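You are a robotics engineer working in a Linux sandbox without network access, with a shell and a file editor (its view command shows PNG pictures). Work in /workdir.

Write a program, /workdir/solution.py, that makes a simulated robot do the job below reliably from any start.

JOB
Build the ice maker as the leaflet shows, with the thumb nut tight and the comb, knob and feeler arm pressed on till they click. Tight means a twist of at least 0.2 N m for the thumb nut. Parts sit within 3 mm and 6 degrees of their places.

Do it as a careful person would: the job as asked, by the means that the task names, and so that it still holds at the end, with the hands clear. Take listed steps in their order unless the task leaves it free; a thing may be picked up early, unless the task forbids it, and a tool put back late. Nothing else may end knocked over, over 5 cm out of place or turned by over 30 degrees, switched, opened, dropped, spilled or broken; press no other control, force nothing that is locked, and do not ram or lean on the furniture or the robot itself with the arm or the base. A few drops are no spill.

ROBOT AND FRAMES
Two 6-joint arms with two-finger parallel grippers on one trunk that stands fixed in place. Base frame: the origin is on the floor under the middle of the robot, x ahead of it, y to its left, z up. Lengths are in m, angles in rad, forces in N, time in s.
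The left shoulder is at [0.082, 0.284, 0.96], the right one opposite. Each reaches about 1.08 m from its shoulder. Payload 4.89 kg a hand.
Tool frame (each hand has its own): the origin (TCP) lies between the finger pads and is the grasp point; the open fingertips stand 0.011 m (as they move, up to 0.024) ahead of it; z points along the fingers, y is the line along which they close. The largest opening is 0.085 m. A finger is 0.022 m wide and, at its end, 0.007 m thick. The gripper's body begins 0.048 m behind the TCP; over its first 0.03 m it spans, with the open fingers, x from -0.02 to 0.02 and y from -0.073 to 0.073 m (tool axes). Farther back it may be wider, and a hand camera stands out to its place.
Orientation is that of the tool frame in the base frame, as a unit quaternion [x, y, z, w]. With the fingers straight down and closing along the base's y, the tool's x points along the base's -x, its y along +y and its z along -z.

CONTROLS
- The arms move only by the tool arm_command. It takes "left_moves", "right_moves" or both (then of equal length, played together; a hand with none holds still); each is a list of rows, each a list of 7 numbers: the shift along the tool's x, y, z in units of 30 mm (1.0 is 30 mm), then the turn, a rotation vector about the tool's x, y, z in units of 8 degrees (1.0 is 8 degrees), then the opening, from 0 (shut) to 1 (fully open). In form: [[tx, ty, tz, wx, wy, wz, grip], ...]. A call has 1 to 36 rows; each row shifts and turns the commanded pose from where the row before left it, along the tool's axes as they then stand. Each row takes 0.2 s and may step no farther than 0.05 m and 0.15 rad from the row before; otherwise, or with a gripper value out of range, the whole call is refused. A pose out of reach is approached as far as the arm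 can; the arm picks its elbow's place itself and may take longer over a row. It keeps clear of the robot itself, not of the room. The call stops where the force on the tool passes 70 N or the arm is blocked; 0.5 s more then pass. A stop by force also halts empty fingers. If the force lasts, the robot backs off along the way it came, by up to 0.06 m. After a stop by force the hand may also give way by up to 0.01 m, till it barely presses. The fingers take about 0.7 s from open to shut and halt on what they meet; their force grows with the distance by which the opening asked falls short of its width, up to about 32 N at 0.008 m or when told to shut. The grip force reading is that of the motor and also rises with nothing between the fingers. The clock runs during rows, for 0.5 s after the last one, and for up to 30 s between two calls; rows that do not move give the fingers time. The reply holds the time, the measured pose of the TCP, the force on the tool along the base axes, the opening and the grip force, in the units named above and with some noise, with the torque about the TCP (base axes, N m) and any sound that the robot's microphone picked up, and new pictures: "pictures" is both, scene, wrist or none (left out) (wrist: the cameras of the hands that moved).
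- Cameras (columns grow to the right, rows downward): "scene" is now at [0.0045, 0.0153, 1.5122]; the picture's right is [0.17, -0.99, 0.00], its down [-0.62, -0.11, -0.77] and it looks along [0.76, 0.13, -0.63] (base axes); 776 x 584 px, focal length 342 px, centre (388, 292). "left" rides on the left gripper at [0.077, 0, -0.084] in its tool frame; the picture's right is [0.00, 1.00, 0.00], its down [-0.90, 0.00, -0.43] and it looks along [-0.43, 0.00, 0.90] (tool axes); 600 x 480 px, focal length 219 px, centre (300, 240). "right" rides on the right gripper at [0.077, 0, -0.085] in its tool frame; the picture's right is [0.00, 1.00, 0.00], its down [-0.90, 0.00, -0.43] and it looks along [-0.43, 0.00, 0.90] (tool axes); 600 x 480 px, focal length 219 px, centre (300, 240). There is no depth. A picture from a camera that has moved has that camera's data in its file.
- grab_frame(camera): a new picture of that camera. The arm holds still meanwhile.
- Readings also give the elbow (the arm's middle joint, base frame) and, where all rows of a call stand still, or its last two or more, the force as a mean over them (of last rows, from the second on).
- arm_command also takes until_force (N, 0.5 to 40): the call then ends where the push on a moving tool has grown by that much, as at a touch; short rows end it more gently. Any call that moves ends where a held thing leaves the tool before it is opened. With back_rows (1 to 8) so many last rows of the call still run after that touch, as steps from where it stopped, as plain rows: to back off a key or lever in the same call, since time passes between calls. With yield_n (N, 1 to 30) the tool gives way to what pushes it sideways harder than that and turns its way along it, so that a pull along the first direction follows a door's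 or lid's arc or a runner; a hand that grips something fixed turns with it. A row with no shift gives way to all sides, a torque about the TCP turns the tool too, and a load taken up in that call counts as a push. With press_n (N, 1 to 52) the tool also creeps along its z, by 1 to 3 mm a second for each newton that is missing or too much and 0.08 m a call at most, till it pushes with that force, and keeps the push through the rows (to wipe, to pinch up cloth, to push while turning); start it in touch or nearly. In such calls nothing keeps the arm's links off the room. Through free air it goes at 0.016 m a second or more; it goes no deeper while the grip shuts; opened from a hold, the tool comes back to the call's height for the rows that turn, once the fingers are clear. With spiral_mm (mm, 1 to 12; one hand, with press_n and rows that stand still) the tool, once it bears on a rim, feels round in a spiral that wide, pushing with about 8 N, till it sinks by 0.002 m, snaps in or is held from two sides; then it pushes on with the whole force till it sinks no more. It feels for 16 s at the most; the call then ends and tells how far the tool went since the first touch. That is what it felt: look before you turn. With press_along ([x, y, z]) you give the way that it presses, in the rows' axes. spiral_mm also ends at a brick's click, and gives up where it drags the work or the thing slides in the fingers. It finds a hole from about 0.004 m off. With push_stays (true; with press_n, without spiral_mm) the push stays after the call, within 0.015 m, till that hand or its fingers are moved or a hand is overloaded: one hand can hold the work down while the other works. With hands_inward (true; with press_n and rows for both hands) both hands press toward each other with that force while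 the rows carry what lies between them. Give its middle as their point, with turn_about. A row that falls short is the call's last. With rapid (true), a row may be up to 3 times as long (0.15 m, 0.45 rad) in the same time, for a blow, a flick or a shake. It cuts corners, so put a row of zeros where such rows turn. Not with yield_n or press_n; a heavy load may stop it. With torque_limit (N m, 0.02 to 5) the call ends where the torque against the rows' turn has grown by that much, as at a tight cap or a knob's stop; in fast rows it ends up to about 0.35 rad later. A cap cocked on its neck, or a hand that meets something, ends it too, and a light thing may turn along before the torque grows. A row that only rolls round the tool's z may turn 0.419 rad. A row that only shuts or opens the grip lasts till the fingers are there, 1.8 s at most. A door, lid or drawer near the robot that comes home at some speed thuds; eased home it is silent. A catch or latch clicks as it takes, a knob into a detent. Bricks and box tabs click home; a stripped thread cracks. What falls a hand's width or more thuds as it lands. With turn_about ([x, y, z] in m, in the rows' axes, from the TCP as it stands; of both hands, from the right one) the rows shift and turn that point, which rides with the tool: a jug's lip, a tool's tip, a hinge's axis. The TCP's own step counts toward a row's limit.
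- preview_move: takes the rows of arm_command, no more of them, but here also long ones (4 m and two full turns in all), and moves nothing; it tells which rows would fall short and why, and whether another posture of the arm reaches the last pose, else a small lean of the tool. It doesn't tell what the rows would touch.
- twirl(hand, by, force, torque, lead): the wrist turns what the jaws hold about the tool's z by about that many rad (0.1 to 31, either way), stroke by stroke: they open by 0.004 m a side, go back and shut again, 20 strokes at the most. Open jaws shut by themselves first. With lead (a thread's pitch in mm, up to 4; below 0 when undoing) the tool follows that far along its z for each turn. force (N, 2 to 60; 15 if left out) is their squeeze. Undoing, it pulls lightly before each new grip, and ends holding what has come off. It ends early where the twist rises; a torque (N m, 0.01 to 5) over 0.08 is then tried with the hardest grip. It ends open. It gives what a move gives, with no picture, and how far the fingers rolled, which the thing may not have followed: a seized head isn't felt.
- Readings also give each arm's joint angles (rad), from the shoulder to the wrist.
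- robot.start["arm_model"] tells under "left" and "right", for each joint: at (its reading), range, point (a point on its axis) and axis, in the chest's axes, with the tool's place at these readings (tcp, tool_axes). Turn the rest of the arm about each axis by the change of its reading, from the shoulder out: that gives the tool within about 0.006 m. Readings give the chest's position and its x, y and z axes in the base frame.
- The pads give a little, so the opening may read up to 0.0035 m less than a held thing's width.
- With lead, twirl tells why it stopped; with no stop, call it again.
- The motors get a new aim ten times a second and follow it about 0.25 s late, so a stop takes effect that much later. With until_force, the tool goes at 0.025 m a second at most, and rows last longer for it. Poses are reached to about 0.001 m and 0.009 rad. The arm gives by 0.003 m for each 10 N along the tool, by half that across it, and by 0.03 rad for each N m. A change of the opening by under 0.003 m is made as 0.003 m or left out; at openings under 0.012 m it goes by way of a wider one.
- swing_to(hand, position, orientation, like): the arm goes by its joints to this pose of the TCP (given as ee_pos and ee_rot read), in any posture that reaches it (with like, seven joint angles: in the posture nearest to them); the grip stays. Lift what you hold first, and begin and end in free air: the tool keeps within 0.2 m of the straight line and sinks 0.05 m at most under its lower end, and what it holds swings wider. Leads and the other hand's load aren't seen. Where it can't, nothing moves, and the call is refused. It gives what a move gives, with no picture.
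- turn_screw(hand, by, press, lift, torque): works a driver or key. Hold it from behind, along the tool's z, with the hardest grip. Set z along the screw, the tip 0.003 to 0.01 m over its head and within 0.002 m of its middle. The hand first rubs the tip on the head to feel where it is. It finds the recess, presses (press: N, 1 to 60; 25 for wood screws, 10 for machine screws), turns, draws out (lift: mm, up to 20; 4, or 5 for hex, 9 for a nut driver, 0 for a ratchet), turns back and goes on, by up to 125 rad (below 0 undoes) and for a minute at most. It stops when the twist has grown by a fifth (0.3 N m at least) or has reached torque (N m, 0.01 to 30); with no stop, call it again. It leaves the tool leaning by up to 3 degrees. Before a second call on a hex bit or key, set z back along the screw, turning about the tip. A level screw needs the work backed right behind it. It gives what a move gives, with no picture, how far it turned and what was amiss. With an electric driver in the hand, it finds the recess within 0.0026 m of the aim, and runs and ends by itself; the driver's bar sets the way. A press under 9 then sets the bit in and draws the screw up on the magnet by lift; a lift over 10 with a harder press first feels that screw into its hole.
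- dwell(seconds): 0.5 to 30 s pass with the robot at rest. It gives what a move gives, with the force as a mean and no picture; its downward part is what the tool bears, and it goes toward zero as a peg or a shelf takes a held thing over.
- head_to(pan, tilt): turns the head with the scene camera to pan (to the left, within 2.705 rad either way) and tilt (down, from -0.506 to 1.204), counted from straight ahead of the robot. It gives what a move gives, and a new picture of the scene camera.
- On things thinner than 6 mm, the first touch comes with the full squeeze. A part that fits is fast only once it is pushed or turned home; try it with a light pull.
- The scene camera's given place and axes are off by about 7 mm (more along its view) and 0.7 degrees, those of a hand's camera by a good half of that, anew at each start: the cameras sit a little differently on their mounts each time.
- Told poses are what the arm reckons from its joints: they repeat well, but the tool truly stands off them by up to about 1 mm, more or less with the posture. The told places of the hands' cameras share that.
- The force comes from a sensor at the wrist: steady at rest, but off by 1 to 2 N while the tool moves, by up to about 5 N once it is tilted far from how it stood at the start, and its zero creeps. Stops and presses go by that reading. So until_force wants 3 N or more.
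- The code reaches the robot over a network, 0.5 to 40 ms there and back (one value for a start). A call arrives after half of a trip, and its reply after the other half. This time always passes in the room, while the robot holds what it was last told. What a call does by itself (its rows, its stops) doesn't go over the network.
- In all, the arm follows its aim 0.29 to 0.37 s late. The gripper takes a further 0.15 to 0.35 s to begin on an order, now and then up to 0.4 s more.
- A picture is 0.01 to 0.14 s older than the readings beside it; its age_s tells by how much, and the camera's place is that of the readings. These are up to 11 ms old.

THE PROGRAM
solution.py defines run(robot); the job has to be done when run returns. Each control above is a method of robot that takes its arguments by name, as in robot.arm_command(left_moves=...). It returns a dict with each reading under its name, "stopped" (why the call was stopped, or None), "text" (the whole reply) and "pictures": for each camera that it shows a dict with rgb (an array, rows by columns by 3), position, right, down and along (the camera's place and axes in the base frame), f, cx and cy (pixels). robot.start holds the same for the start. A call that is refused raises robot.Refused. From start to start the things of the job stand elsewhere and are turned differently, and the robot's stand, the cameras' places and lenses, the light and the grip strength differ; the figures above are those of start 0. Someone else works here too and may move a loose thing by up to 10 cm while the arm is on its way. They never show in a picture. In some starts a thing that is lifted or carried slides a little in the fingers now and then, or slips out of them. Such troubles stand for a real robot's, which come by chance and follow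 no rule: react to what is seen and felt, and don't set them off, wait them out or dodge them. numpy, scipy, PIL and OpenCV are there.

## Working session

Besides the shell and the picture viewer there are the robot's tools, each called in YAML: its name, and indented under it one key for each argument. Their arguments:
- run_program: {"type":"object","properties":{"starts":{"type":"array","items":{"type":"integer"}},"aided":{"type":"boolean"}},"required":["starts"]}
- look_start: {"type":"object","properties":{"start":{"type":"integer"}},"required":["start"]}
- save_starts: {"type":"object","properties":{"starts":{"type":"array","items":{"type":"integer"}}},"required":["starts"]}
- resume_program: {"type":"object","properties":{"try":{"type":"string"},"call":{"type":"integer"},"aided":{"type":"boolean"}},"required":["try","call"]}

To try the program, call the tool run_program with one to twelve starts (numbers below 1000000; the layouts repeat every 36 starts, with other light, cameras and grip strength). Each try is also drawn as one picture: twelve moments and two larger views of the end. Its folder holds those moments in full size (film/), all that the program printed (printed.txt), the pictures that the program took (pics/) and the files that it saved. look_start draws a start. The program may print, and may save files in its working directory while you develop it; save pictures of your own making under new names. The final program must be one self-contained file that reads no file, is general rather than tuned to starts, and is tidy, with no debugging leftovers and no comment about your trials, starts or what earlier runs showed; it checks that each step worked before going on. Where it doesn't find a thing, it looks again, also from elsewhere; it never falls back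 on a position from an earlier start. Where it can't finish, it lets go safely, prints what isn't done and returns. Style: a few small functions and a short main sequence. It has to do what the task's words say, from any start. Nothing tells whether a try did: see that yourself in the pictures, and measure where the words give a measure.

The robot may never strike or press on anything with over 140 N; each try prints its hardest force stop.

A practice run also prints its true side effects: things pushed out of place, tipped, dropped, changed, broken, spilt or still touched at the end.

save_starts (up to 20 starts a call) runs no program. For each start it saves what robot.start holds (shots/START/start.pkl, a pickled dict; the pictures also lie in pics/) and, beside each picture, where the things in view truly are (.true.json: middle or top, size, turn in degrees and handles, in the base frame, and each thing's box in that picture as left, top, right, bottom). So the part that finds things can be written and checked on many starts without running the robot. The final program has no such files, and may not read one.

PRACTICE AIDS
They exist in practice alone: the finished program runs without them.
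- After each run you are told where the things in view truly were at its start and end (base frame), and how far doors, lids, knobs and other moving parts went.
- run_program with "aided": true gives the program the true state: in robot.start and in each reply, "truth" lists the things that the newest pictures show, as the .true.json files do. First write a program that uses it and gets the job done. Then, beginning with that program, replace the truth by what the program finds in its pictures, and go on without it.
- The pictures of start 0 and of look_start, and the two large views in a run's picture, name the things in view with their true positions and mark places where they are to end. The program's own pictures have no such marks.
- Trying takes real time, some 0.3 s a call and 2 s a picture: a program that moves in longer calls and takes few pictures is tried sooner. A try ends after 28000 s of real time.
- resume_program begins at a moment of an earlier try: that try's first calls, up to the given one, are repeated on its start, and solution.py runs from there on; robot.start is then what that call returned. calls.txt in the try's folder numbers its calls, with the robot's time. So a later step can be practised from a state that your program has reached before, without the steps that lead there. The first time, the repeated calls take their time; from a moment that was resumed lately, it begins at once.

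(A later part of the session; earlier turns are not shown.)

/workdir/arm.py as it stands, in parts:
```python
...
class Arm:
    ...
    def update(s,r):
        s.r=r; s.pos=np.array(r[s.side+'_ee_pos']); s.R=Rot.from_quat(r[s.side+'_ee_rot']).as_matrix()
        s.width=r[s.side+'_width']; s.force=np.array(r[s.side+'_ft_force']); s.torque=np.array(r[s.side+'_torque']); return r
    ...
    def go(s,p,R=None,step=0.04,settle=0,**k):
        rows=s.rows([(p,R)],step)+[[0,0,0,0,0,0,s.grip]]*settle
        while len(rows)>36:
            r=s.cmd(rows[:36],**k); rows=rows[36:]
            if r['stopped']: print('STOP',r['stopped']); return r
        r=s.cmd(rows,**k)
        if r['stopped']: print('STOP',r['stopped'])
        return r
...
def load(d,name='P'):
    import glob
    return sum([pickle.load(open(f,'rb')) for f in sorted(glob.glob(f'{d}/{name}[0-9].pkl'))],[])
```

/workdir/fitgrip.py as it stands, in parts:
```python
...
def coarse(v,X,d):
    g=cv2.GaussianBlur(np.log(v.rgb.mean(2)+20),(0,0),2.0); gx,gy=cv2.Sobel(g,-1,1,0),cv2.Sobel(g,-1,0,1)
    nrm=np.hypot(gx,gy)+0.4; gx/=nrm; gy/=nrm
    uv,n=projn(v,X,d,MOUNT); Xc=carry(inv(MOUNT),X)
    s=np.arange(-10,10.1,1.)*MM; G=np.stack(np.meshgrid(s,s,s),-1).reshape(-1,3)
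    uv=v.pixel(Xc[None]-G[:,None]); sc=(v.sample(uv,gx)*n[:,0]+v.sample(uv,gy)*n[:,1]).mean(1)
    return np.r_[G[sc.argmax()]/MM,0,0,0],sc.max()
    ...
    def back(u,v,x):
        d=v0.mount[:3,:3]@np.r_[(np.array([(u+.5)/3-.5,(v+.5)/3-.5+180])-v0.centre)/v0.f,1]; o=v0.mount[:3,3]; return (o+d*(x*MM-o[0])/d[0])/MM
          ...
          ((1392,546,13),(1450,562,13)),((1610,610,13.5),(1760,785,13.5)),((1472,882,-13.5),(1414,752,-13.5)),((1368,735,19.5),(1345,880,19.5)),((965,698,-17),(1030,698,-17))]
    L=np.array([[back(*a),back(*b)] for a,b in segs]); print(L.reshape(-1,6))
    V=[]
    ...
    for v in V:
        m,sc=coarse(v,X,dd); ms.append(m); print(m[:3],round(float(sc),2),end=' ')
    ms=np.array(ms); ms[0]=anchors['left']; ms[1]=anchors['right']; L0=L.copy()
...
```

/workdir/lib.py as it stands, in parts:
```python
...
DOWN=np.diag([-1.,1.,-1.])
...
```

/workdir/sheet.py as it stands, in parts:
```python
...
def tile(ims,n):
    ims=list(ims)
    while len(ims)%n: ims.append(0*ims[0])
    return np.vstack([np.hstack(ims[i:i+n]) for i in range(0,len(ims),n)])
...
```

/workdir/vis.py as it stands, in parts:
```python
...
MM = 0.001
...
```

View /workdir/v/a.jpg

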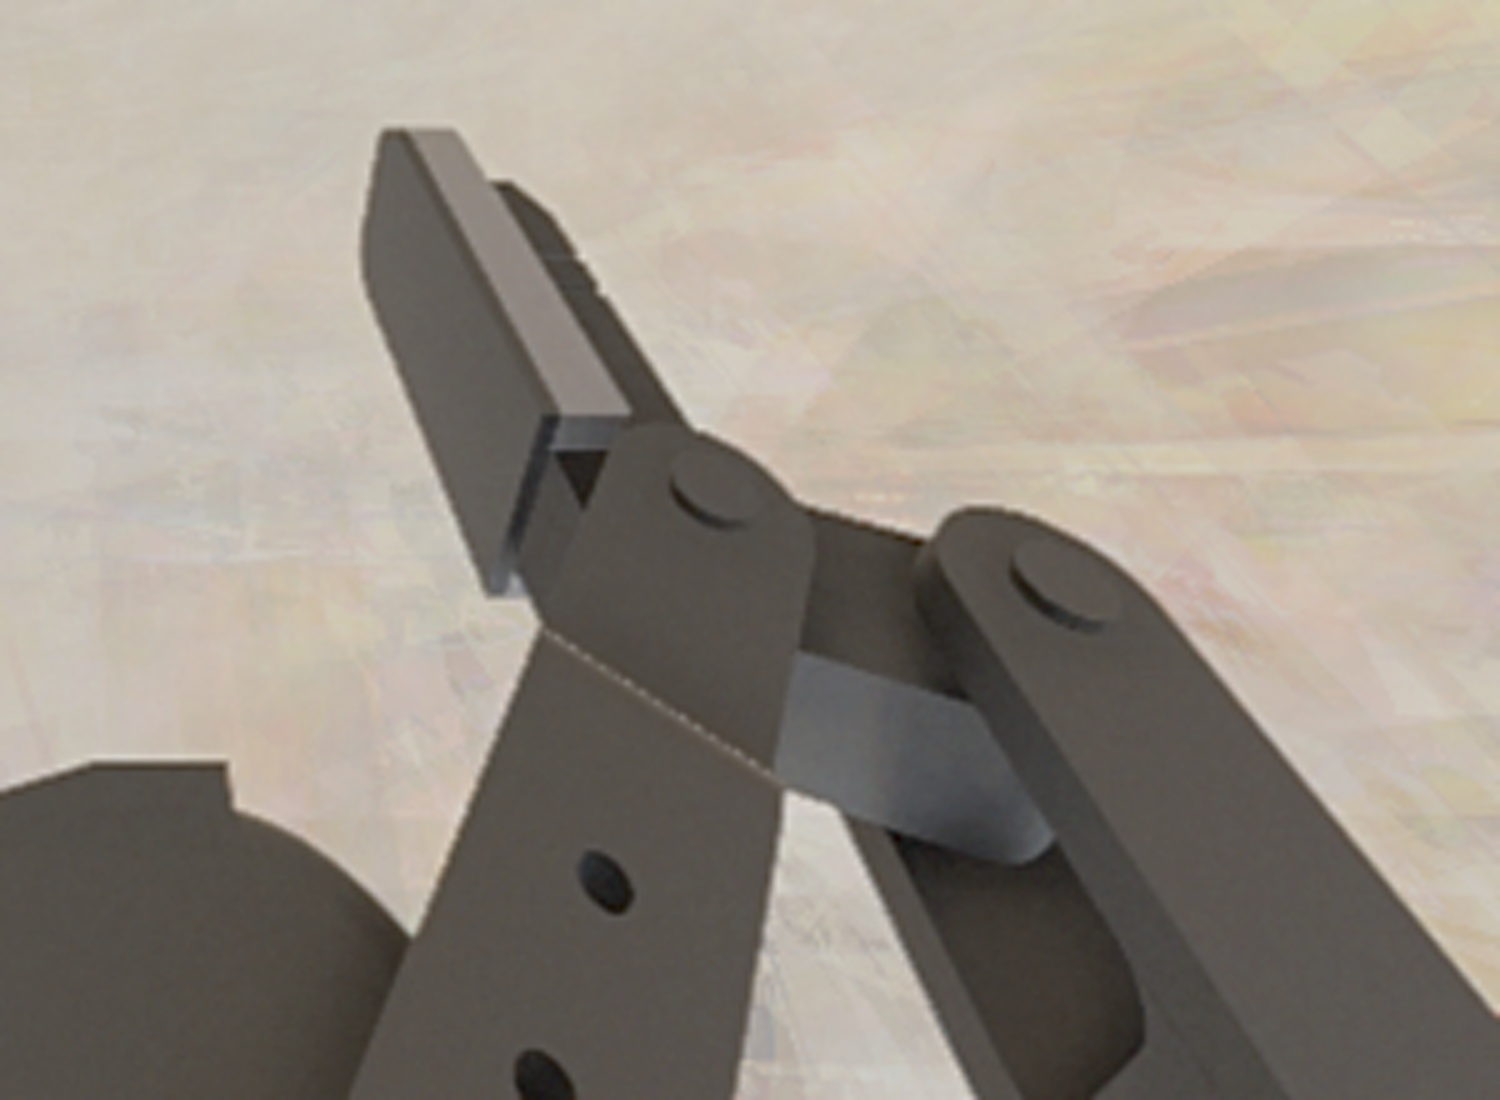

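```bash
cd /workdir && python3 - <<'E'
import re
s=open('fitgrip.py').read()
s=s.replace("L=np.array([[back(*a),back(*b)] for a,b in segs]); print(L.reshape(-1,6))",
"""L=np.array([[(-11,42.74,-24.2),(-11,42.78,5)],[(-5,42.7,11.3),(6,42.7,11.3)],[(11,43,7.7),(11,47.5,7.7)],[(11,49.05,6.),(11,49.1,0.03)],[(8.1,58.18,-30.8),(7.47,63.23,-32.29)],[(12.1,73.6,-42.62),(12.42,71.54,-56.27)],[(-11.91,60.44,-53.34),(-11.96,61.9,-42.4)],[(17.71,39.07,-55.8),(17.65,32.29,-63.76)],[(10.69,6.5,-48.58),(10.6,12,-48.55)]],float)""")
s=s.replace("s=np.arange(-10,10.1,1.)*MM; G=np.stack(np.meshgrid(s,s,s),-1)","s=np.arange(-8,8.1,1.)*MM; G=np.stack(np.meshgrid(s,s,2*s),-1)")
s=s.replace("print(m[:3],round(float(sc),2),end=' ')","")
open('fitgrip.py','w').write(s)
E
time python3 fitgrip.py
cat > solution.py <<'E'
import sys; sys.path.insert(0,'/workdir')
from arm import *
def run(robot):
    P=[]
    for side,g in (('left',1),('right',-1)):
        a=Arm(robot,side)
        p=dict(robot.start['pictures'][side]); p.update(tcp=a.pos.copy(),side=side,width=a.width); P.append(p)
        a.go([0.55,0.3*g,1.2])
        for x,y in [(0.70,0.10),(0.80,0.14),(0.80,0.42),(0.70,0.40)]:
            r=a.go([x,y*g,1.08],DOWN,settle=1,pictures='wrist')
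            p=dict(r['pictures'][side]); p.update(tcp=a.pos.copy(),side=side,width=a.width); P.append(p)
        a.go([0.5,0.45*g,1.15])
    for p in P: p['rgb']=cv2.imencode('.png',p['rgb'])[1]
    pickle.dump(P,open('P.pkl','wb'))
    print(r['text'])
    print(list(r))
E
```

```text
6 0.7956927705783118 1.4839019987360187
5 0.1424006644679931 0.3776409775836905
4 0.12560333975887086 0.33150594658566923
3 0.12234835636840774 0.31618533321857434
3 0.1180589822585359 0.2901445250699348
2 0.11509293307979467 0.28005255540744034
2 0.11154479032433949 0.2709458586910548
2 0.11009429135669302 0.26396249740312405
1.5 0.10899782106835473 0.24748415831745135
1.5 0.10585304632794709 0.2466590175704866
1.5 0.10461334423822967 0.23332765245588305
[[-10.97  42.74 -24.19 -10.98  42.77   5.  ]
 [ -5.    42.71  11.16   6.    42.59  10.91]
 [ 10.95  43.18   7.66  10.96  47.61   7.84]
 [ 11.04  49.05   5.99  11.03  49.09   0.02]
 [  8.17  58.11 -30.84   7.42  63.29 -32.25]
 [ 12.1   73.6  -42.62  12.39  71.57 -56.28]
 [-11.93  60.46 -53.34 -11.98  61.91 -42.4 ]
 [ 17.7   39.07 -55.8   17.63  32.29 -63.76]
 [ 10.43   6.5  -48.55  10.63  12.   -48.5 ]]
[[ 2.93 -3.88  0.2  -0.11 -0.08  0.14]
 [-0.14  1.79 -2.75  0.18  0.42 -0.24]
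 [-1.21 -0.33 -6.91  0.15  0.25  0.42]
 [-2.15 -1.51  4.21 -0.03 -0.    0.2 ]
 [ 1.47  1.75 -2.03  0.44 -0.31  0.07]
 [-1.21 -0.06 -2.33  0.15  0.09 -0.24]] [-0.14  0.01 -0.57 -0.01 -0.03 -0.01] [2.54 2.33 5.   0.24 0.26 0.26] [ 6.19  6.02 14.59  0.58  0.54  0.61]
real	0m14.283s
user	0m12.891s
sys	0m1.493s
```

run_program:
  starts: [37,39,41,42,48,51,56,60,63,65,67,70]

```text
start 37: the program ran to its end; ended at 25 s after 12 calls; force stops 0; side effects: none; picture: runs/009_start37/film.png
truly, at the start (base frame, m): ejector rake middle [0.716, 0.147, 0.9], turned -51.0 degrees; fill cup middle [0.833, 0.13, 0.908], turned -26.0 degrees; mold thermostat middle [0.803, 0.245, 0.893], turned -174.0 degrees; drive module middle [0.809, -0.301, 0.91], turned -135.0 degrees; head cover middle [0.857, -0.447, 0.905], turned -111.0 degrees; stripper comb middle [0.934, 0.179, 0.893], turned 77.0 degrees; thumb nut middle [0.924, -0.303, 0.893], turned 63.0 degrees; size knob middle [0.746, 0.013, 0.892], turned 99.0 degrees; feeler arm middle [0.754, -0.137, 0.894], turned 109.0 degrees
truly, at the end (base frame, m): ejector rake middle [0.716, 0.147, 0.9], turned -51.0 degrees; fill cup middle [0.833, 0.13, 0.908], turned -26.0 degrees; mold thermostat middle [0.803, 0.245, 0.893], turned -174.0 degrees; drive module middle [0.809, -0.301, 0.91], turned -135.0 degrees; head cover middle [0.857, -0.447, 0.905], turned -111.0 degrees; stripper comb middle [0.934, 0.179, 0.893], turned 77.0 degrees; thumb nut middle [0.924, -0.303, 0.893], turned 63.0 degrees; size knob middle [0.746, 0.013, 0.892], turned 99.0 degrees; feeler arm middle [0.754, -0.137, 0.894], turned 109.0 degrees
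truly, parts that move: sandwich press switch turns from -7 (shut) to 7 (open) degrees: -7 at the start, -7 to -7 on the way, -7 at the end; sandwich press plate turns from 0 (shut) to 100 (open) degrees: -0 at the start, -0 to -0 on the way, -0 at the end
time: 21.9
left_ee_pos: [0.5003, 0.4499, 1.1495]
left_ee_rot: [-0.001, 1.0, -0.002, -0.003]
left_ft_force: [0.1, -0.3, -0.1]
left_torque: [0.07, 0.01, -0.02]
left_width: 0.0851
left_grasp_force: 0.1
left_joint angles: [-0.377, -0.166, 0.0, 1.703, 1.532, 1.569, -0.375]
left_elbow: [-0.0029, 0.3879, 1.3791]
right_ee_pos: [0.7004, -0.3994, 1.0796]
right_ee_rot: [0.0, 1.0, 0.0, 0.004]
right_ft_force: [0.3, 0.2, 0.6]
right_torque: [-0.03, 0.05, 0.02]
right_width: 0.0851
right_grasp_force: 0.0
right_joint angles: [-0.178, 0.323, 0.0, 1.354, 1.686, 1.571, -0.178]
right_elbow: [0.194, -0.4372, 1.363]
right joints allow a turn about the tool's z of: [3.142, -2.793]
chest position: [-0.0, -0.0001, 0.96]
chest axes: [[1.0, -0.0001, 0.0], [0.0001, 1.0, 0.0], [0.0, 0.0, 1.0]]
head pan, tilt: [-0.091, 0.661]
['stopped', 'text', 'time', 'left_ee_pos', 'left_ee_rot', 'left_ft_force', 'left_torque', 'left_width', 'left_grasp_force', 'left_joint angles', 'left_elbow', 'right_ee_pos', 'right_ee_rot', 'right_ft_force', 'right_torque', 'right_width', 'right_grasp_force', 'right_joint angles', 'right_elbow', "right joints allow a turn about the tool's z of", 'chest position', 'chest axes', 'head pan, tilt', 'pictures']

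start 39: the program ran to its end; ended at 22 s after 12 calls; force stops 0; side effects: none; picture: runs/009_start39/film.png
truly, at the start (base frame, m): ejector rake middle [0.719, 0.363, 0.9], turned -87.0 degrees; fill cup middle [0.72, 0.211, 0.908], turned -45.0 degrees; mold thermostat middle [0.88, 0.27, 0.893], turned 141.0 degrees; drive module middle [0.849, -0.172, 0.91], turned -63.0 degrees; head cover middle [0.875, -0.275, 0.905], turned -61.0 degrees; stripper comb middle [0.791, 0.441, 0.893], turned -99.0 degrees; thumb nut middle [0.874, -0.097, 0.893], turned -71.0 degrees; size knob middle [0.777, -0.157, 0.892], turned -8.0 degrees; feeler arm middle [0.778, -0.023, 0.894], turned 89.0 degrees
truly, at the end (base frame, m): ejector rake middle [0.719, 0.363, 0.9], turned -87.0 degrees; fill cup middle [0.72, 0.211, 0.908], turned -45.0 degrees; drive module middle [0.849, -0.172, 0.91], turned -63.0 degrees; head cover middle [0.875, -0.275, 0.905], turned -61.0 degrees; stripper comb middle [0.791, 0.441, 0.893], turned -99.0 degrees; thumb nut middle [0.874, -0.097, 0.893], turned -71.0 degrees; size knob middle [0.777, -0.157, 0.892], turned -8.0 degrees; feeler arm middle [0.778, -0.023, 0.894], turned 89.0 degrees
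truly, parts that move: sandwich press switch turns from -7 (shut) to 7 (open) degrees: -7 at the start, -7 to -7 on the way, -7 at the end; relay drawer slides from 0 (shut) to 110 (open) mm: 0 at the start, 0 to 0 on the way, 0 at the end; door switch drawer slides from 0 (shut) to 110 (open) mm: 0 at the start, 0 to 0 on the way, 0 at the end; union drawer slides from 0 (shut) to 110 (open) mm: 0 at the start, 0 to 0 on the way, 0 at the end; overload drawer slides from 0 (shut) to 110 (open) mm: -0 at the start, -0 to -0 on the way, -0 at the end; o-ring drawer slides from 0 (shut) to 110 (open) mm: 0 at the start, 0 to 0 on the way, 0 at the end
time: 19.8
left_ee_pos: [0.5003, 0.45, 1.1511]
left_ee_rot: [0.002, 1.0, 0.003, 0.0]
left_ft_force: [0.1, -0.3, 0.0]
left_torque: [0.06, 0.01, -0.01]
left_width: 0.0853
left_grasp_force: 0.1
left_joint angles: [-0.374, -0.169, 0.0, 1.705, 1.538, 1.576, -0.377]
left_elbow: [-0.0039, 0.3871, 1.3791]
right_ee_pos: [0.7006, -0.4004, 1.0799]
right_ee_rot: [0.0, 1.0, -0.001, -0.003]
right_ft_force: [0.2, 0.2, -0.1]
right_torque: [-0.03, 0.03, -0.01]
right_width: 0.0853
right_grasp_force: 0.1
right_joint angles: [-0.18, 0.332, 0.0, 1.34, 1.667, 1.573, -0.18]
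right_elbow: [0.197, -0.4379, 1.3621]
right joints allow a turn about the tool's z of: [3.142, -2.793]
chest position: [0.0, -0.0002, 0.9599]
chest axes: [[1.0, -0.0001, -0.0001], [0.0001, 1.0, 0.0], [0.0001, 0.0, 1.0]]
head pan, tilt: [0.024, 0.572]
['stopped', 'text', 'time', 'left_ee_pos', 'left_ee_rot', 'left_ft_force', 'left_torque', 'left_width', 'left_grasp_force', 'left_joint angles', 'left_elbow', 'right_ee_pos', 'right_ee_rot', 'right_ft_force', 'right_torque', 'right_width', 'right_grasp_force', 'right_joint angles', 'right_elbow', "right joints allow a turn about the tool's z of", 'chest position', 'chest axes', 'head pan, tilt', 'pictures']

start 41: the program ran to its end; ended at 22 s after 12 calls; force stops 0; side effects: none; picture: runs/009_start41/film.png
truly, at the start (base frame, m): ejector rake middle [0.714, 0.387, 0.9], turned -97.0 degrees; fill cup middle [0.761, 0.244, 0.908], turned -93.0 degrees; mold thermostat middle [0.81, 0.335, 0.893], turned 124.0 degrees; drive module middle [0.736, -0.155, 0.91], turned -177.0 degrees; head cover middle [0.788, -0.314, 0.905], turned -69.0 degrees; stripper comb middle [0.828, 0.528, 0.893], turned -87.0 degrees; thumb nut middle [0.715, -0.056, 0.893], turned 12.0 degrees; size knob middle [0.906, -0.111, 0.892], turned 179.0 degrees; feeler arm middle [0.856, -0.167, 0.894], turned 172.0 degrees
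truly, at the end (base frame, m): ejector rake middle [0.714, 0.387, 0.9], turned -97.0 degrees; fill cup middle [0.761, 0.244, 0.908], turned -93.0 degrees; mold thermostat middle [0.81, 0.335, 0.893], turned 124.0 degrees; drive module middle [0.736, -0.155, 0.91], turned -177.0 degrees; head cover middle [0.788, -0.314, 0.905], turned -69.0 degrees; stripper comb middle [0.828, 0.528, 0.893], turned -87.0 degrees; thumb nut middle [0.715, -0.056, 0.893], turned 12.0 degrees; size knob middle [0.906, -0.111, 0.892], turned 179.0 degrees; feeler arm middle [0.856, -0.167, 0.894], turned 172.0 degrees
truly, parts that move: sandwich press switch turns from -7 (shut) to 7 (open) degrees: -7 at the start, -7 to -7 on the way, -7 at the end; relay drawer slides from 0 (shut) to 110 (open) mm: 0 at the start, 0 to 0 on the way, 0 at the end; door switch drawer slides from 0 (shut) to 110 (open) mm: 0 at the start, 0 to 0 on the way, 0 at the end; union drawer slides from 0 (shut) to 110 (open) mm: 0 at the start, 0 to 0 on the way, 0 at the end; overload drawer slides from 0 (shut) to 110 (open) mm: -0 at the start, -0 to -0 on the way, -0 at the end
time: 19.1
left_ee_pos: [0.5005, 0.4498, 1.1496]
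left_ee_rot: [0.0, 1.0, 0.001, -0.001]
left_ft_force: [0.2, 0.1, 0.0]
left_torque: [-0.02, 0.04, 0.0]
left_width: 0.0853
left_grasp_force: 0.1
left_joint angles: [-0.375, -0.168, 0.0, 1.707, 1.539, 1.573, -0.375]
left_elbow: [-0.0029, 0.3883, 1.3791]
right_ee_pos: [0.6995, -0.3999, 1.0802]
right_ee_rot: [0.0, 1.0, -0.003, 0.001]
right_ft_force: [0.1, 0.0, -0.2]
right_torque: [0.0, 0.0, 0.02]
right_width: 0.0853
right_grasp_force: 0.0
right_joint angles: [-0.178, 0.325, 0.0, 1.351, 1.679, 1.576, -0.178]
right_elbow: [0.194, -0.4369, 1.3629]
right joints allow a turn about the tool's z of: [3.142, -2.793]
chest position: [0.0003, 0.0, 0.96]
chest axes: [[1.0, -0.0001, 0.0], [0.0001, 1.0, 0.0], [0.0, 0.0, 1.0]]
head pan, tilt: [0.003, 0.731]
['stopped', 'text', 'time', 'left_ee_pos', 'left_ee_rot', 'left_ft_force', 'left_torque', 'left_width', 'left_grasp_force', 'left_joint angles', 'left_elbow', 'right_ee_pos', 'right_ee_rot', 'right_ft_force', 'right_torque', 'right_width', 'right_grasp_force', 'right_joint angles', 'right_elbow', "right joints allow a turn about the tool's z of", 'chest position', 'chest axes', 'head pan, tilt', 'pictures']

start 42: the program ran to its end; ended at 21 s after 12 calls; force stops 0; side effects: none; picture: runs/009_start42/film.png
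truly, at the start (base frame, m): ejector rake middle [0.704, 0.19, 0.9], turned -97.0 degrees; fill cup middle [0.801, 0.114, 0.908], turned 72.0 degrees; mold thermostat middle [0.896, 0.089, 0.893], turned 3.0 degrees; drive module middle [0.764, -0.294, 0.91], turned -37.0 degrees; head cover middle [0.69, -0.391, 0.905], turned -107.0 degrees; stripper comb middle [0.813, 0.299, 0.893], turned -113.0 degrees; thumb nut middle [0.69, 0.049, 0.893], turned 141.0 degrees; size knob middle [0.685, -0.249, 0.892], turned -74.0 degrees; feeler arm middle [0.68, -0.105, 0.894], turned -102.0 degrees
truly, at the end (base frame, m): ejector rake middle [0.704, 0.19, 0.9], turned -97.0 degrees; fill cup middle [0.801, 0.114, 0.908], turned 72.0 degrees; mold thermostat middle [0.896, 0.089, 0.893], turned 3.0 degrees; drive module middle [0.764, -0.294, 0.91], turned -37.0 degrees; head cover middle [0.69, -0.391, 0.905], turned -107.0 degrees; stripper comb middle [0.813, 0.299, 0.893], turned -113.0 degrees; thumb nut middle [0.69, 0.049, 0.893], turned 141.0 degrees; size knob middle [0.685, -0.249, 0.892], turned -74.0 degrees; feeler arm middle [0.68, -0.105, 0.894], turned -102.0 degrees
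truly, parts that move: sandwich press switch turns from -7 (shut) to 7 (open) degrees: -7 at the start, -7 to -7 on the way, -7 at the end; sandwich press plate turns from 0 (shut) to 100 (open) degrees: -0 at the start, -0 to -0 on the way, -0 at the end; relay drawer slides from 0 (shut) to 110 (open) mm: 0 at the start, 0 to 0 on the way, 0 at the end; door switch drawer slides from 0 (shut) to 110 (open) mm: 0 at the start, 0 to 0 on the way, 0 at the end
time: 19.1
left_ee_pos: [0.4997, 0.4494, 1.1499]
left_ee_rot: [0.0, 1.0, 0.002, -0.003]
left_ft_force: [0.1, -0.1, -0.5]
left_torque: [0.0, 0.02, 0.01]
left_width: 0.0852
left_grasp_force: 0.1
left_joint angles: [-0.374, -0.166, 0.0, 1.703, 1.532, 1.576, -0.374]
left_elbow: [-0.0031, 0.388, 1.3791]
right_ee_pos: [0.6996, -0.4002, 1.0794]
right_ee_rot: [0.0, 1.0, 0.0, 0.001]
right_ft_force: [0.2, 1.2, 0.5]
right_torque: [-0.16, 0.04, -0.01]
right_width: 0.0852
right_grasp_force: 0.1
right_joint angles: [-0.18, 0.325, 0.0, 1.353, 1.679, 1.571, -0.18]
right_elbow: [0.1951, -0.437, 1.363]
right joints allow a turn about the tool's z of: [3.142, -2.793]
chest position: [0.0001, 0.0, 0.9599]
chest axes: [[1.0, -0.0001, 0.0], [0.0001, 1.0, 0.0], [0.0, 0.0, 1.0]]
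head pan, tilt: [-0.087, 0.67]
['stopped', 'text', 'time', 'left_ee_pos', 'left_ee_rot', 'left_ft_force', 'left_torque', 'left_width', 'left_grasp_force', 'left_joint angles', 'left_elbow', 'right_ee_pos', 'right_ee_rot', 'right_ft_force', 'right_torque', 'right_width', 'right_grasp_force', 'right_joint angles', 'right_elbow', "right joints allow a turn about the tool's z of", 'chest position', 'chest axes', 'head pan, tilt', 'pictures']

start 48: the program ran to its end; ended at 22 s after 12 calls; force stops 0; side effects: none; picture: runs/009_start48/film.png
truly, at the start (base frame, m): ejector rake middle [0.684, 0.348, 0.9], turned -111.0 degrees; fill cup middle [0.688, 0.136, 0.908], turned -161.0 degrees; mold thermostat middle [0.861, 0.277, 0.893], turned -54.0 degrees; drive module middle [0.856, -0.158, 0.91], turned -93.0 degrees; head cover middle [0.756, -0.242, 0.905], turned -61.0 degrees; stripper comb middle [0.786, 0.484, 0.893], turned -98.0 degrees; thumb nut middle [0.921, -0.022, 0.893], turned 94.0 degrees; size knob middle [0.755, -0.131, 0.892], turned 99.0 degrees; feeler arm middle [0.69, -0.009, 0.894], turned 58.0 degrees
truly, at the end (base frame, m): ejector rake middle [0.684, 0.348, 0.9], turned -111.0 degrees; fill cup middle [0.688, 0.136, 0.908], turned -161.0 degrees; mold thermostat middle [0.861, 0.277, 0.893], turned -54.0 degrees; drive module middle [0.856, -0.158, 0.91], turned -93.0 degrees; head cover middle [0.756, -0.242, 0.905], turned -61.0 degrees; stripper comb middle [0.786, 0.484, 0.893], turned -98.0 degrees; thumb nut middle [0.921, -0.022, 0.893], turned 94.0 degrees; size knob middle [0.755, -0.131, 0.892], turned 99.0 degrees; feeler arm middle [0.69, -0.009, 0.894], turned 58.0 degrees
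truly, parts that move: sandwich press switch turns from -7 (shut) to 7 (open) degrees: -7 at the start, -7 to -7 on the way, -7 at the end; relay drawer slides from 0 (shut) to 110 (open) mm: 0 at the start, 0 to 0 on the way, 0 at the end; door switch drawer slides from 0 (shut) to 110 (open) mm: 0 at the start, 0 to 0 on the way, 0 at the end; union drawer slides from 0 (shut) to 110 (open) mm: 0 at the start, 0 to 0 on the way, 0 at the end; overload drawer slides from 0 (shut) to 110 (open) mm: -0 at the start, -0 to -0 on the way, -0 at the end
time: 20.3
left_ee_pos: [0.5007, 0.4499, 1.1501]
left_ee_rot: [0.0, 1.0, 0.0, 0.0]
left_ft_force: [0.7, -1.2, -1.2]
left_torque: [0.17, 0.11, 0.0]
left_width: 0.0851
left_grasp_force: 0.0
left_joint angles: [-0.377, -0.168, 0.0, 1.707, 1.539, 1.571, -0.377]
left_elbow: [-0.0039, 0.3872, 1.3789]
right_ee_pos: [0.7003, -0.3998, 1.0794]
right_ee_rot: [0.0, 1.0, 0.001, 0.001]
right_ft_force: [0.7, 0.1, 0.5]
right_torque: [0.0, 0.1, 0.01]
right_width: 0.0851
right_grasp_force: 0.0
right_joint angles: [-0.18, 0.326, 0.0, 1.351, 1.677, 1.567, -0.182]
right_elbow: [0.1952, -0.4379, 1.3628]
right joints allow a turn about the tool's z of: [3.142, -2.793]
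chest position: [0.0, -0.0002, 0.96]
chest axes: [[1.0, -0.0001, 0.0], [0.0001, 1.0, 0.0], [0.0, 0.0, 1.0]]
head pan, tilt: [0.037, 0.634]
['stopped', 'text', 'time', 'left_ee_pos', 'left_ee_rot', 'left_ft_force', 'left_torque', 'left_width', 'left_grasp_force', 'left_joint angles', 'left_elbow', 'right_ee_pos', 'right_ee_rot', 'right_ft_force', 'right_torque', 'right_width', 'right_grasp_force', 'right_joint angles', 'right_elbow', "right joints allow a turn about the tool's z of", 'chest position', 'chest axes', 'head pan, tilt', 'pictures']

start 51: the program ran to its end; ended at 21 s after 12 calls; force stops 0; side effects: none; picture: runs/009_start51/film.png
truly, at the start (base frame, m): ejector rake middle [0.743, 0.022, 0.9], turned -107.0 degrees; fill cup middle [0.717, -0.123, 0.908], turned -29.0 degrees; mold thermostat middle [0.96, 0.153, 0.893], turned 62.0 degrees; drive module middle [0.854, -0.348, 0.91], turned 3.0 degrees; head cover middle [0.869, -0.473, 0.905], turned -119.0 degrees; stripper comb middle [0.766, 0.253, 0.893], turned -91.0 degrees; thumb nut middle [0.779, -0.351, 0.893], turned 11.0 degrees; size knob middle [0.725, -0.365, 0.892], turned -177.0 degrees; feeler arm middle [0.723, -0.238, 0.894], turned -125.0 degrees
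truly, at the end (base frame, m): ejector rake middle [0.743, 0.022, 0.9], turned -107.0 degrees; fill cup middle [0.717, -0.123, 0.908], turned -29.0 degrees; mold thermostat middle [0.96, 0.153, 0.893], turned 62.0 degrees; drive module middle [0.854, -0.348, 0.91], turned 3.0 degrees; head cover middle [0.869, -0.473, 0.905], turned -119.0 degrees; stripper comb middle [0.766, 0.253, 0.893], turned -91.0 degrees; thumb nut middle [0.779, -0.351, 0.893], turned 11.0 degrees; size knob middle [0.725, -0.365, 0.892], turned -177.0 degrees; feeler arm middle [0.723, -0.238, 0.894], turned -125.0 degrees
truly, parts that move: sandwich press switch turns from -7 (shut) to 7 (open) degrees: -7 at the start, -7 to -7 on the way, -7 at the end; sandwich press plate turns from 0 (shut) to 100 (open) degrees: -0 at the start, -0 to -0 on the way, -0 at the end
time: 19.4
left_ee_pos: [0.5004, 0.45, 1.1493]
left_ee_rot: [0.002, 1.0, 0.003, -0.002]
left_ft_force: [0.5, 0.4, 0.9]
left_torque: [-0.08, 0.06, 0.01]
left_width: 0.0853
left_grasp_force: 0.1
left_joint angles: [-0.374, -0.168, 0.0, 1.707, 1.539, 1.578, -0.375]
left_elbow: [-0.003, 0.3878, 1.3788]
right_ee_pos: [0.6995, -0.4003, 1.08]
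right_ee_rot: [0.0, 1.0, -0.003, 0.003]
right_ft_force: [0.5, -0.3, 0.4]
right_torque: [0.06, 0.07, 0.01]
right_width: 0.0853
right_grasp_force: 0.0
right_joint angles: [-0.178, 0.323, 0.0, 1.354, 1.682, 1.576, -0.178]
right_elbow: [0.1941, -0.437, 1.363]
right joints allow a turn about the tool's z of: [3.142, -2.793]
chest position: [0.0001, 0.0, 0.9599]
chest axes: [[1.0, -0.0001, 0.0], [0.0001, 1.0, 0.0], [0.0, 0.0, 1.0]]
head pan, tilt: [-0.133, 0.658]
['stopped', 'text', 'time', 'left_ee_pos', 'left_ee_rot', 'left_ft_force', 'left_torque', 'left_width', 'left_grasp_force', 'left_joint angles', 'left_elbow', 'right_ee_pos', 'right_ee_rot', 'right_ft_force', 'right_torque', 'right_width', 'right_grasp_force', 'right_joint angles', 'right_elbow', "right joints allow a turn about the tool's z of", 'chest position', 'chest axes', 'head pan, tilt', 'pictures']

start 56: the program ran to its end; ended at 22 s after 12 calls; force stops 0; side effects: none; picture: runs/009_start56/film.png
truly, at the start (base frame, m): ejector rake middle [0.665, 0.118, 0.9], turned 84.0 degrees; fill cup middle [0.876, 0.079, 0.908], turned -54.0 degrees; mold thermostat middle [0.712, 0.001, 0.893], turned -136.0 degrees; drive module middle [0.727, -0.335, 0.91], turned -11.0 degrees; head cover middle [0.878, -0.385, 0.905], turned -84.0 degrees; stripper comb middle [0.799, 0.139, 0.893], turned 101.0 degrees; thumb nut middle [0.941, -0.172, 0.893], turned 47.0 degrees; size knob middle [0.839, -0.32, 0.892], turned -178.0 degrees; feeler arm middle [0.665, -0.092, 0.894], turned 87.0 degrees
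truly, at the end (base frame, m): ejector rake middle [0.665, 0.118, 0.9], turned 84.0 degrees; fill cup middle [0.876, 0.079, 0.908], turned -54.0 degrees; mold thermostat middle [0.712, 0.001, 0.893], turned -136.0 degrees; drive module middle [0.727, -0.335, 0.91], turned -11.0 degrees; head cover middle [0.878, -0.385, 0.905], turned -84.0 degrees; stripper comb middle [0.799, 0.139, 0.893], turned 101.0 degrees; size knob middle [0.839, -0.32, 0.892], turned -178.0 degrees; feeler arm middle [0.665, -0.092, 0.894], turned 87.0 degrees
truly, parts that move: sandwich press switch turns from -7 (shut) to 7 (open) degrees: -7 at the start, -7 to -7 on the way, -7 at the end; sandwich press plate turns from 0 (shut) to 100 (open) degrees: -0 at the start, -0 to -0 on the way, -0 at the end
time: 20.1
left_ee_pos: [0.4994, 0.4499, 1.1497]
left_ee_rot: [0.0, 1.0, -0.002, -0.001]
left_ft_force: [-0.4, -0.3, 0.1]
left_torque: [0.05, -0.06, 0.01]
left_width: 0.0852
left_grasp_force: 0.0
left_joint angles: [-0.379, -0.169, 0.0, 1.707, 1.534, 1.569, -0.379]
left_elbow: [-0.004, 0.387, 1.379]
right_ee_pos: [0.7012, -0.3998, 1.0797]
right_ee_rot: [0.0, 1.0, 0.0, 0.0]
right_ft_force: [0.6, -0.1, -0.1]
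right_torque: [0.02, 0.08, -0.01]
right_width: 0.0852
right_grasp_force: 0.1
right_joint angles: [-0.178, 0.328, 0.0, 1.346, 1.676, 1.571, -0.18]
right_elbow: [0.1962, -0.4368, 1.3621]
right joints allow a turn about the tool's z of: [3.142, -2.793]
chest position: [0.0001, 0.0, 0.9598]
chest axes: [[1.0, -0.0001, -0.0001], [0.0001, 1.0, 0.0], [0.0001, 0.0, 1.0]]
head pan, tilt: [-0.093, 0.651]
['stopped', 'text', 'time', 'left_ee_pos', 'left_ee_rot', 'left_ft_force', 'left_torque', 'left_width', 'left_grasp_force', 'left_joint angles', 'left_elbow', 'right_ee_pos', 'right_ee_rot', 'right_ft_force', 'right_torque', 'right_width', 'right_grasp_force', 'right_joint angles', 'right_elbow', "right joints allow a turn about the tool's z of", 'chest position', 'chest axes', 'head pan, tilt', 'pictures']

start 60: the program ran to its end; ended at 22 s after 12 calls; force stops 0; side effects: none; picture: runs/009_start60/film.png
truly, at the start (base frame, m): ejector rake middle [0.674, 0.351, 0.9], turned 106.0 degrees; fill cup middle [0.686, 0.128, 0.908], turned -115.0 degrees; mold thermostat middle [0.947, 0.248, 0.893], turned 1.0 degrees; drive module middle [0.872, -0.223, 0.91], turned 158.0 degrees; head cover middle [0.757, -0.318, 0.905], turned -84.0 degrees; stripper comb middle [0.782, 0.448, 0.893], turned -63.0 degrees; thumb nut middle [0.683, 0.065, 0.893], turned 110.0 degrees; size knob middle [0.803, -0.179, 0.892], turned -98.0 degrees; feeler arm middle [0.682, -0.093, 0.894], turned -86.0 degrees
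truly, at the end (base frame, m): ejector rake middle [0.674, 0.351, 0.9], turned 106.0 degrees; fill cup middle [0.686, 0.128, 0.908], turned -115.0 degrees; mold thermostat middle [0.947, 0.248, 0.893], turned 1.0 degrees; drive module middle [0.872, -0.223, 0.91], turned 158.0 degrees; head cover middle [0.757, -0.318, 0.905], turned -84.0 degrees; stripper comb middle [0.782, 0.448, 0.893], turned -63.0 degrees; thumb nut middle [0.683, 0.065, 0.893], turned 110.0 degrees; size knob middle [0.803, -0.179, 0.892], turned -98.0 degrees; feeler arm middle [0.682, -0.093, 0.894], turned -86.0 degrees
truly, parts that move: sandwich press switch turns from -7 (shut) to 7 (open) degrees: -7 at the start, -7 to -7 on the way, -7 at the end; relay drawer slides from 0 (shut) to 110 (open) mm: 0 at the start, 0 to 0 on the way, 0 at the end; door switch drawer slides from 0 (shut) to 110 (open) mm: 0 at the start, 0 to 0 on the way, 0 at the end; union drawer slides from 0 (shut) to 110 (open) mm: 0 at the start, 0 to 0 on the way, 0 at the end; overload drawer slides from 0 (shut) to 110 (open) mm: -0 at the start, -0 to -0 on the way, -0 at the end
time: 20.1
left_ee_pos: [0.5002, 0.4499, 1.1495]
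left_ee_rot: [0.0, 1.0, 0.001, -0.001]
left_ft_force: [0.0, 0.0, 0.2]
left_torque: [0.0, -0.01, 0.0]
left_width: 0.0851
left_grasp_force: 0.1
left_joint angles: [-0.375, -0.168, 0.0, 1.705, 1.536, 1.573, -0.377]
left_elbow: [-0.0028, 0.3869, 1.379]
right_ee_pos: [0.6996, -0.3994, 1.0795]
right_ee_rot: [0.0, 1.0, -0.001, 0.001]
right_ft_force: [0.7, 0.2, -0.6]
right_torque: [-0.01, 0.09, 0.01]
right_width: 0.0851
right_grasp_force: 0.1
right_joint angles: [-0.178, 0.325, 0.0, 1.353, 1.679, 1.573, -0.178]
right_elbow: [0.194, -0.4369, 1.3631]
right joints allow a turn about the tool's z of: [3.142, -2.793]
chest position: [0.0, -0.0002, 0.96]
chest axes: [[1.0, -0.0001, 0.0], [0.0001, 1.0, 0.0], [0.0, 0.0, 1.0]]
head pan, tilt: [0.159, 0.677]
['stopped', 'text', 'time', 'left_ee_pos', 'left_ee_rot', 'left_ft_force', 'left_torque', 'left_width', 'left_grasp_force', 'left_joint angles', 'left_elbow', 'right_ee_pos', 'right_ee_rot', 'right_ft_force', 'right_torque', 'right_width', 'right_grasp_force', 'right_joint angles', 'right_elbow', "right joints allow a turn about the tool's z of", 'chest position', 'chest axes', 'head pan, tilt', 'pictures']

start 63: the program ran to its end; ended at 22 s after 12 calls; force stops 0; side effects: none; picture: runs/009_start63/film.png
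truly, at the start (base frame, m): ejector rake middle [0.645, 0.296, 0.9], turned 80.0 degrees; fill cup middle [0.846, 0.308, 0.908], turned -175.0 degrees; mold thermostat middle [0.87, 0.173, 0.893], turned -179.0 degrees; drive module middle [0.737, -0.109, 0.91], turned 77.0 degrees; head cover middle [0.753, -0.251, 0.905], turned -75.0 degrees; stripper comb middle [0.713, 0.47, 0.893], turned -102.0 degrees; thumb nut middle [0.684, -0.07, 0.893], turned -179.0 degrees; size knob middle [0.866, -0.042, 0.892], turned -11.0 degrees; feeler arm middle [0.617, 0.058, 0.894], turned 32.0 degrees; ice mold middle [0.774, 0.12, 0.926], turned -90.0 degrees
truly, at the end (base frame, m): ejector rake middle [0.645, 0.296, 0.9], turned 80.0 degrees; fill cup middle [0.846, 0.308, 0.908], turned -175.0 degrees; mold thermostat middle [0.87, 0.173, 0.893], turned -179.0 degrees; drive module middle [0.737, -0.109, 0.91], turned 77.0 degrees; head cover middle [0.753, -0.251, 0.905], turned -75.0 degrees; stripper comb middle [0.713, 0.47, 0.893], turned -102.0 degrees; thumb nut middle [0.684, -0.07, 0.893], turned -179.0 degrees; size knob middle [0.866, -0.042, 0.892], turned -11.0 degrees; feeler arm middle [0.617, 0.058, 0.894], turned 32.0 degrees
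truly, parts that move: relay drawer slides from 0 (shut) to 110 (open) mm: 0 at the start, 0 to 0 on the way, 0 at the end; door switch drawer slides from 0 (shut) to 110 (open) mm: 0 at the start, 0 to 0 on the way, 0 at the end; union drawer slides from 0 (shut) to 110 (open) mm: 0 at the start, 0 to 0 on the way, 0 at the end; overload drawer slides from 0 (shut) to 110 (open) mm: -0 at the start, -0 to -0 on the way, -0 at the end; o-ring drawer slides from 0 (shut) to 110 (open) mm: 0 at the start, 0 to 0 on the way, 0 at the end
time: 19.8
left_ee_pos: [0.5003, 0.4499, 1.1502]
left_ee_rot: [0.0, 1.0, -0.002, -0.001]
left_ft_force: [0.8, -0.7, -0.3]
left_torque: [0.11, 0.12, 0.0]
left_width: 0.0851
left_grasp_force: 0.0
left_joint angles: [-0.377, -0.168, 0.0, 1.703, 1.534, 1.567, -0.379]
left_elbow: [-0.0029, 0.387, 1.3791]
right_ee_pos: [0.6996, -0.3999, 1.0805]
right_ee_rot: [0.0, 1.0, 0.0, 0.001]
right_ft_force: [0.2, 0.0, -0.3]
right_torque: [0.01, 0.02, 0.0]
right_width: 0.0851
right_grasp_force: 0.0
right_joint angles: [-0.18, 0.325, 0.0, 1.351, 1.677, 1.571, -0.18]
right_elbow: [0.1937, -0.4371, 1.3631]
right joints allow a turn about the tool's z of: [3.142, -2.793]
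chest position: [0.0, -0.0001, 0.96]
chest axes: [[1.0, -0.0001, 0.0], [0.0001, 1.0, 0.0], [0.0, 0.0, 1.0]]
head pan, tilt: [0.154, 0.721]
['stopped', 'text', 'time', 'left_ee_pos', 'left_ee_rot', 'left_ft_force', 'left_torque', 'left_width', 'left_grasp_force', 'left_joint angles', 'left_elbow', 'right_ee_pos', 'right_ee_rot', 'right_ft_force', 'right_torque', 'right_width', 'right_grasp_force', 'right_joint angles', 'right_elbow', "right joints allow a turn about the tool's z of", 'chest position', 'chest axes', 'head pan, tilt', 'pictures']

start 65: the program ran to its end; ended at 22 s after 12 calls; force stops 0; side effects: none; picture: runs/009_start65/film.png
truly, at the start (base frame, m): ejector rake middle [0.732, 0.234, 0.9], turned -85.0 degrees; fill cup middle [0.783, 0.103, 0.908], turned -82.0 degrees; mold thermostat middle [0.778, 0.047, 0.893], turned -61.0 degrees; drive module middle [0.938, -0.294, 0.91], turned -119.0 degrees; head cover middle [0.751, -0.41, 0.905], turned -86.0 degrees; stripper comb middle [0.952, 0.211, 0.893], turned -90.0 degrees; thumb nut middle [0.809, -0.263, 0.893], turned -84.0 degrees; size knob middle [0.853, -0.282, 0.892], turned -168.0 degrees; feeler arm middle [0.744, -0.145, 0.894], turned 70.0 degrees
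truly, at the end (base frame, m): ejector rake middle [0.732, 0.234, 0.9], turned -85.0 degrees; fill cup middle [0.783, 0.103, 0.908], turned -82.0 degrees; mold thermostat middle [0.778, 0.047, 0.893], turned -61.0 degrees; drive module middle [0.938, -0.294, 0.91], turned -119.0 degrees; head cover middle [0.751, -0.41, 0.905], turned -86.0 degrees; stripper comb middle [0.952, 0.211, 0.893], turned -90.0 degrees; thumb nut middle [0.809, -0.263, 0.893], turned -84.0 degrees; size knob middle [0.853, -0.282, 0.892], turned -168.0 degrees; feeler arm middle [0.744, -0.145, 0.894], turned 70.0 degrees
truly, parts that move: sandwich press switch turns from -7 (shut) to 7 (open) degrees: -7 at the start, -7 to -7 on the way, -7 at the end; sandwich press plate turns from 0 (shut) to 100 (open) degrees: -0 at the start, -0 to -0 on the way, -0 at the end
time: 20.4
left_ee_pos: [0.5, 0.4498, 1.1496]
left_ee_rot: [0.001, 1.0, -0.002, 0.0]
left_ft_force: [0.1, 0.1, -0.2]
left_torque: [-0.02, 0.03, 0.01]
left_width: 0.0851
left_grasp_force: 0.0
left_joint angles: [-0.379, -0.169, 0.0, 1.707, 1.536, 1.567, -0.379]
left_elbow: [-0.0038, 0.387, 1.3789]
right_ee_pos: [0.7005, -0.3997, 1.0793]
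right_ee_rot: [0.0, 1.0, 0.0, 0.001]
right_ft_force: [0.9, 0.0, 0.0]
right_torque: [0.0, 0.13, 0.0]
right_width: 0.0851
right_grasp_force: 0.1
right_joint angles: [-0.18, 0.326, 0.0, 1.349, 1.677, 1.571, -0.178]
right_elbow: [0.1951, -0.437, 1.3628]
right joints allow a turn about the tool's z of: [3.142, -2.793]
chest position: [0.0, 0.0, 0.96]
chest axes: [[1.0, -0.0001, 0.0], [0.0001, 1.0, 0.0], [0.0, 0.0, 1.0]]
head pan, tilt: [-0.059, 0.611]
['stopped', 'text', 'time', 'left_ee_pos', 'left_ee_rot', 'left_ft_force', 'left_torque', 'left_width', 'left_grasp_force', 'left_joint angles', 'left_elbow', 'right_ee_pos', 'right_ee_rot', 'right_ft_force', 'right_torque', 'right_width', 'right_grasp_force', 'right_joint angles', 'right_elbow', "right joints allow a turn about the tool's z of", 'chest position', 'chest axes', 'head pan, tilt', 'pictures']

start 67: the program ran to its end; ended at 22 s after 12 calls; force stops 0; side effects: none; picture: runs/009_start67/film.png
truly, at the start (base frame, m): ejector rake middle [0.712, 0.289, 0.9], turned -99.0 degrees; fill cup middle [0.879, 0.209, 0.908], turned -57.0 degrees; mold thermostat middle [0.815, 0.226, 0.893], turned -93.0 degrees; drive module middle [0.71, -0.079, 0.91], turned 74.0 degrees; head cover middle [0.87, -0.257, 0.905], turned -121.0 degrees; stripper comb middle [0.888, 0.289, 0.893], turned -167.0 degrees; thumb nut middle [0.771, -0.141, 0.893], turned -80.0 degrees; size knob middle [0.733, -0.005, 0.892], turned 156.0 degrees; feeler arm middle [0.767, 0.098, 0.894], turned -98.0 degrees
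truly, at the end (base frame, m): ejector rake middle [0.712, 0.289, 0.9], turned -99.0 degrees; fill cup middle [0.879, 0.209, 0.908], turned -57.0 degrees; mold thermostat middle [0.815, 0.226, 0.893], turned -93.0 degrees; drive module middle [0.71, -0.079, 0.91], turned 74.0 degrees; head cover middle [0.87, -0.257, 0.905], turned -121.0 degrees; stripper comb middle [0.888, 0.289, 0.893], turned -167.0 degrees; thumb nut middle [0.771, -0.141, 0.893], turned -80.0 degrees; size knob middle [0.733, -0.005, 0.892], turned 156.0 degrees; feeler arm middle [0.767, 0.098, 0.894], turned -98.0 degrees
truly, parts that move: sandwich press switch turns from -7 (shut) to 7 (open) degrees: -7 at the start, -7 to -7 on the way, -7 at the end; relay drawer slides from 0 (shut) to 110 (open) mm: 0 at the start, 0 to 0 on the way, 0 at the end; door switch drawer slides from 0 (shut) to 110 (open) mm: 0 at the start, 0 to 0 on the way, 0 at the end; union drawer slides from 0 (shut) to 110 (open) mm: 0 at the start, 0 to 0 on the way, 0 at the end; overload drawer slides from 0 (shut) to 110 (open) mm: -0 at the start, -0 to -0 on the way, -0 at the end
time: 19.7
left_ee_pos: [0.5005, 0.4501, 1.1506]
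left_ee_rot: [0.0, 1.0, 0.0, 0.0]
left_ft_force: [-0.3, -0.4, -0.9]
left_torque: [0.05, -0.06, 0.0]
left_width: 0.0851
left_grasp_force: 0.0
left_joint angles: [-0.377, -0.169, 0.0, 1.705, 1.538, 1.571, -0.377]
left_elbow: [-0.004, 0.3871, 1.379]
right_ee_pos: [0.6994, -0.4003, 1.08]
right_ee_rot: [0.001, 1.0, -0.001, 0.001]
right_ft_force: [-0.5, 0.5, -0.1]
right_torque: [-0.06, -0.07, -0.01]
right_width: 0.0851
right_grasp_force: 0.0
right_joint angles: [-0.18, 0.325, 0.0, 1.351, 1.677, 1.573, -0.178]
right_elbow: [0.195, -0.4371, 1.363]
right joints allow a turn about the tool's z of: [3.142, -2.793]
chest position: [-0.0001, -0.0001, 0.9601]
chest axes: [[1.0, -0.0001, 0.0], [0.0001, 1.0, 0.0], [0.0, 0.0, 1.0]]
head pan, tilt: [0.113, 0.644]
['stopped', 'text', 'time', 'left_ee_pos', 'left_ee_rot', 'left_ft_force', 'left_torque', 'left_width', 'left_grasp_force', 'left_joint angles', 'left_elbow', 'right_ee_pos', 'right_ee_rot', 'right_ft_force', 'right_torque', 'right_width', 'right_grasp_force', 'right_joint angles', 'right_elbow', "right joints allow a turn about the tool's z of", 'chest position', 'chest axes', 'head pan, tilt', 'pictures']

start 70: the program ran to its end; ended at 21 s after 12 calls; force stops 0; side effects: none; picture: runs/009_start70/film.png
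truly, at the start (base frame, m): ejector rake middle [0.73, 0.231, 0.9], turned -90.0 degrees; fill cup middle [0.788, 0.157, 0.908], turned 100.0 degrees; mold thermostat middle [0.78, 0.105, 0.893], turned -59.0 degrees; drive module middle [0.913, -0.312, 0.91], turned 160.0 degrees; head cover middle [0.913, -0.438, 0.905], turned -94.0 degrees; stripper comb middle [0.836, 0.363, 0.893], turned 137.0 degrees; thumb nut middle [0.732, -0.213, 0.893], turned -62.0 degrees; size knob middle [0.733, -0.126, 0.892], turned -39.0 degrees; feeler arm middle [0.781, -0.307, 0.894], turned -162.0 degrees
truly, at the end (base frame, m): ejector rake middle [0.73, 0.231, 0.9], turned -90.0 degrees; fill cup middle [0.788, 0.157, 0.908], turned 100.0 degrees; mold thermostat middle [0.78, 0.105, 0.893], turned -59.0 degrees; drive module middle [0.913, -0.312, 0.91], turned 160.0 degrees; head cover middle [0.913, -0.438, 0.905], turned -94.0 degrees; stripper comb middle [0.836, 0.363, 0.893], turned 137.0 degrees; thumb nut middle [0.732, -0.213, 0.893], turned -62.0 degrees; size knob middle [0.733, -0.126, 0.892], turned -39.0 degrees; feeler arm middle [0.781, -0.307, 0.894], turned -162.0 degrees
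truly, parts that move: sandwich press switch turns from -7 (shut) to 7 (open) degrees: -7 at the start, -7 to -7 on the way, -7 at the end; sandwich press plate turns from 0 (shut) to 100 (open) degrees: -0 at the start, -0 to -0 on the way, -0 at the end
time: 19.4
left_ee_pos: [0.5001, 0.4495, 1.1509]
left_ee_rot: [0.0, 1.0, 0.0, 0.0]
left_ft_force: [0.3, -0.1, 0.3]
left_torque: [0.0, 0.02, 0.02]
left_width: 0.085
left_grasp_force: 0.1
left_joint angles: [-0.375, -0.169, 0.0, 1.703, 1.536, 1.571, -0.375]
left_elbow: [-0.0041, 0.3872, 1.3791]
right_ee_pos: [0.6999, -0.3997, 1.0796]
right_ee_rot: [0.0, 1.0, 0.0, 0.001]
right_ft_force: [0.3, 0.3, -0.7]
right_torque: [-0.02, 0.05, -0.01]
right_width: 0.085
right_grasp_force: 0.1
right_joint angles: [-0.18, 0.326, 0.0, 1.349, 1.677, 1.571, -0.18]
right_elbow: [0.195, -0.4371, 1.363]
right joints allow a turn about the tool's z of: [3.142, -2.793]
chest position: [-0.0001, 0.0, 0.96]
chest axes: [[1.0, -0.0001, 0.0], [0.0001, 1.0, 0.0], [0.0, 0.0, 1.0]]
head pan, tilt: [-0.038, 0.688]
['stopped', 'text', 'time', 'left_ee_pos', 'left_ee_rot', 'left_ft_force', 'left_torque', 'left_width', 'left_grasp_force', 'left_joint angles', 'left_elbow', 'right_ee_pos', 'right_ee_rot', 'right_ft_force', 'right_torque', 'right_width', 'right_grasp_force', 'right_joint angles', 'right_elbow', "right joints allow a turn about the tool's z of", 'chest position', 'chest axes', 'head pan, tilt', 'pictures']
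```

```bash
cd /workdir && mkdir -p data/ov && for d in runs/009_start*; do cp $d/P.pkl data/ov/${d##*start}.pkl; done; python3 -c "
import pickle,cv2,numpy as np
from sheet import tile
ims=[]
for s in (37,60):
    P=pickle.load(open(f'data/ov/{s}.pkl','rb'))
    ims+=[cv2.imdecode(P[i]['rgb'],1)[::-1,::-1,::-1] for i in (3,2,7,4,1,6)]
cv2.imwrite('v/a.jpg',tile(ims,3))
"
```

```text
(no output)
```

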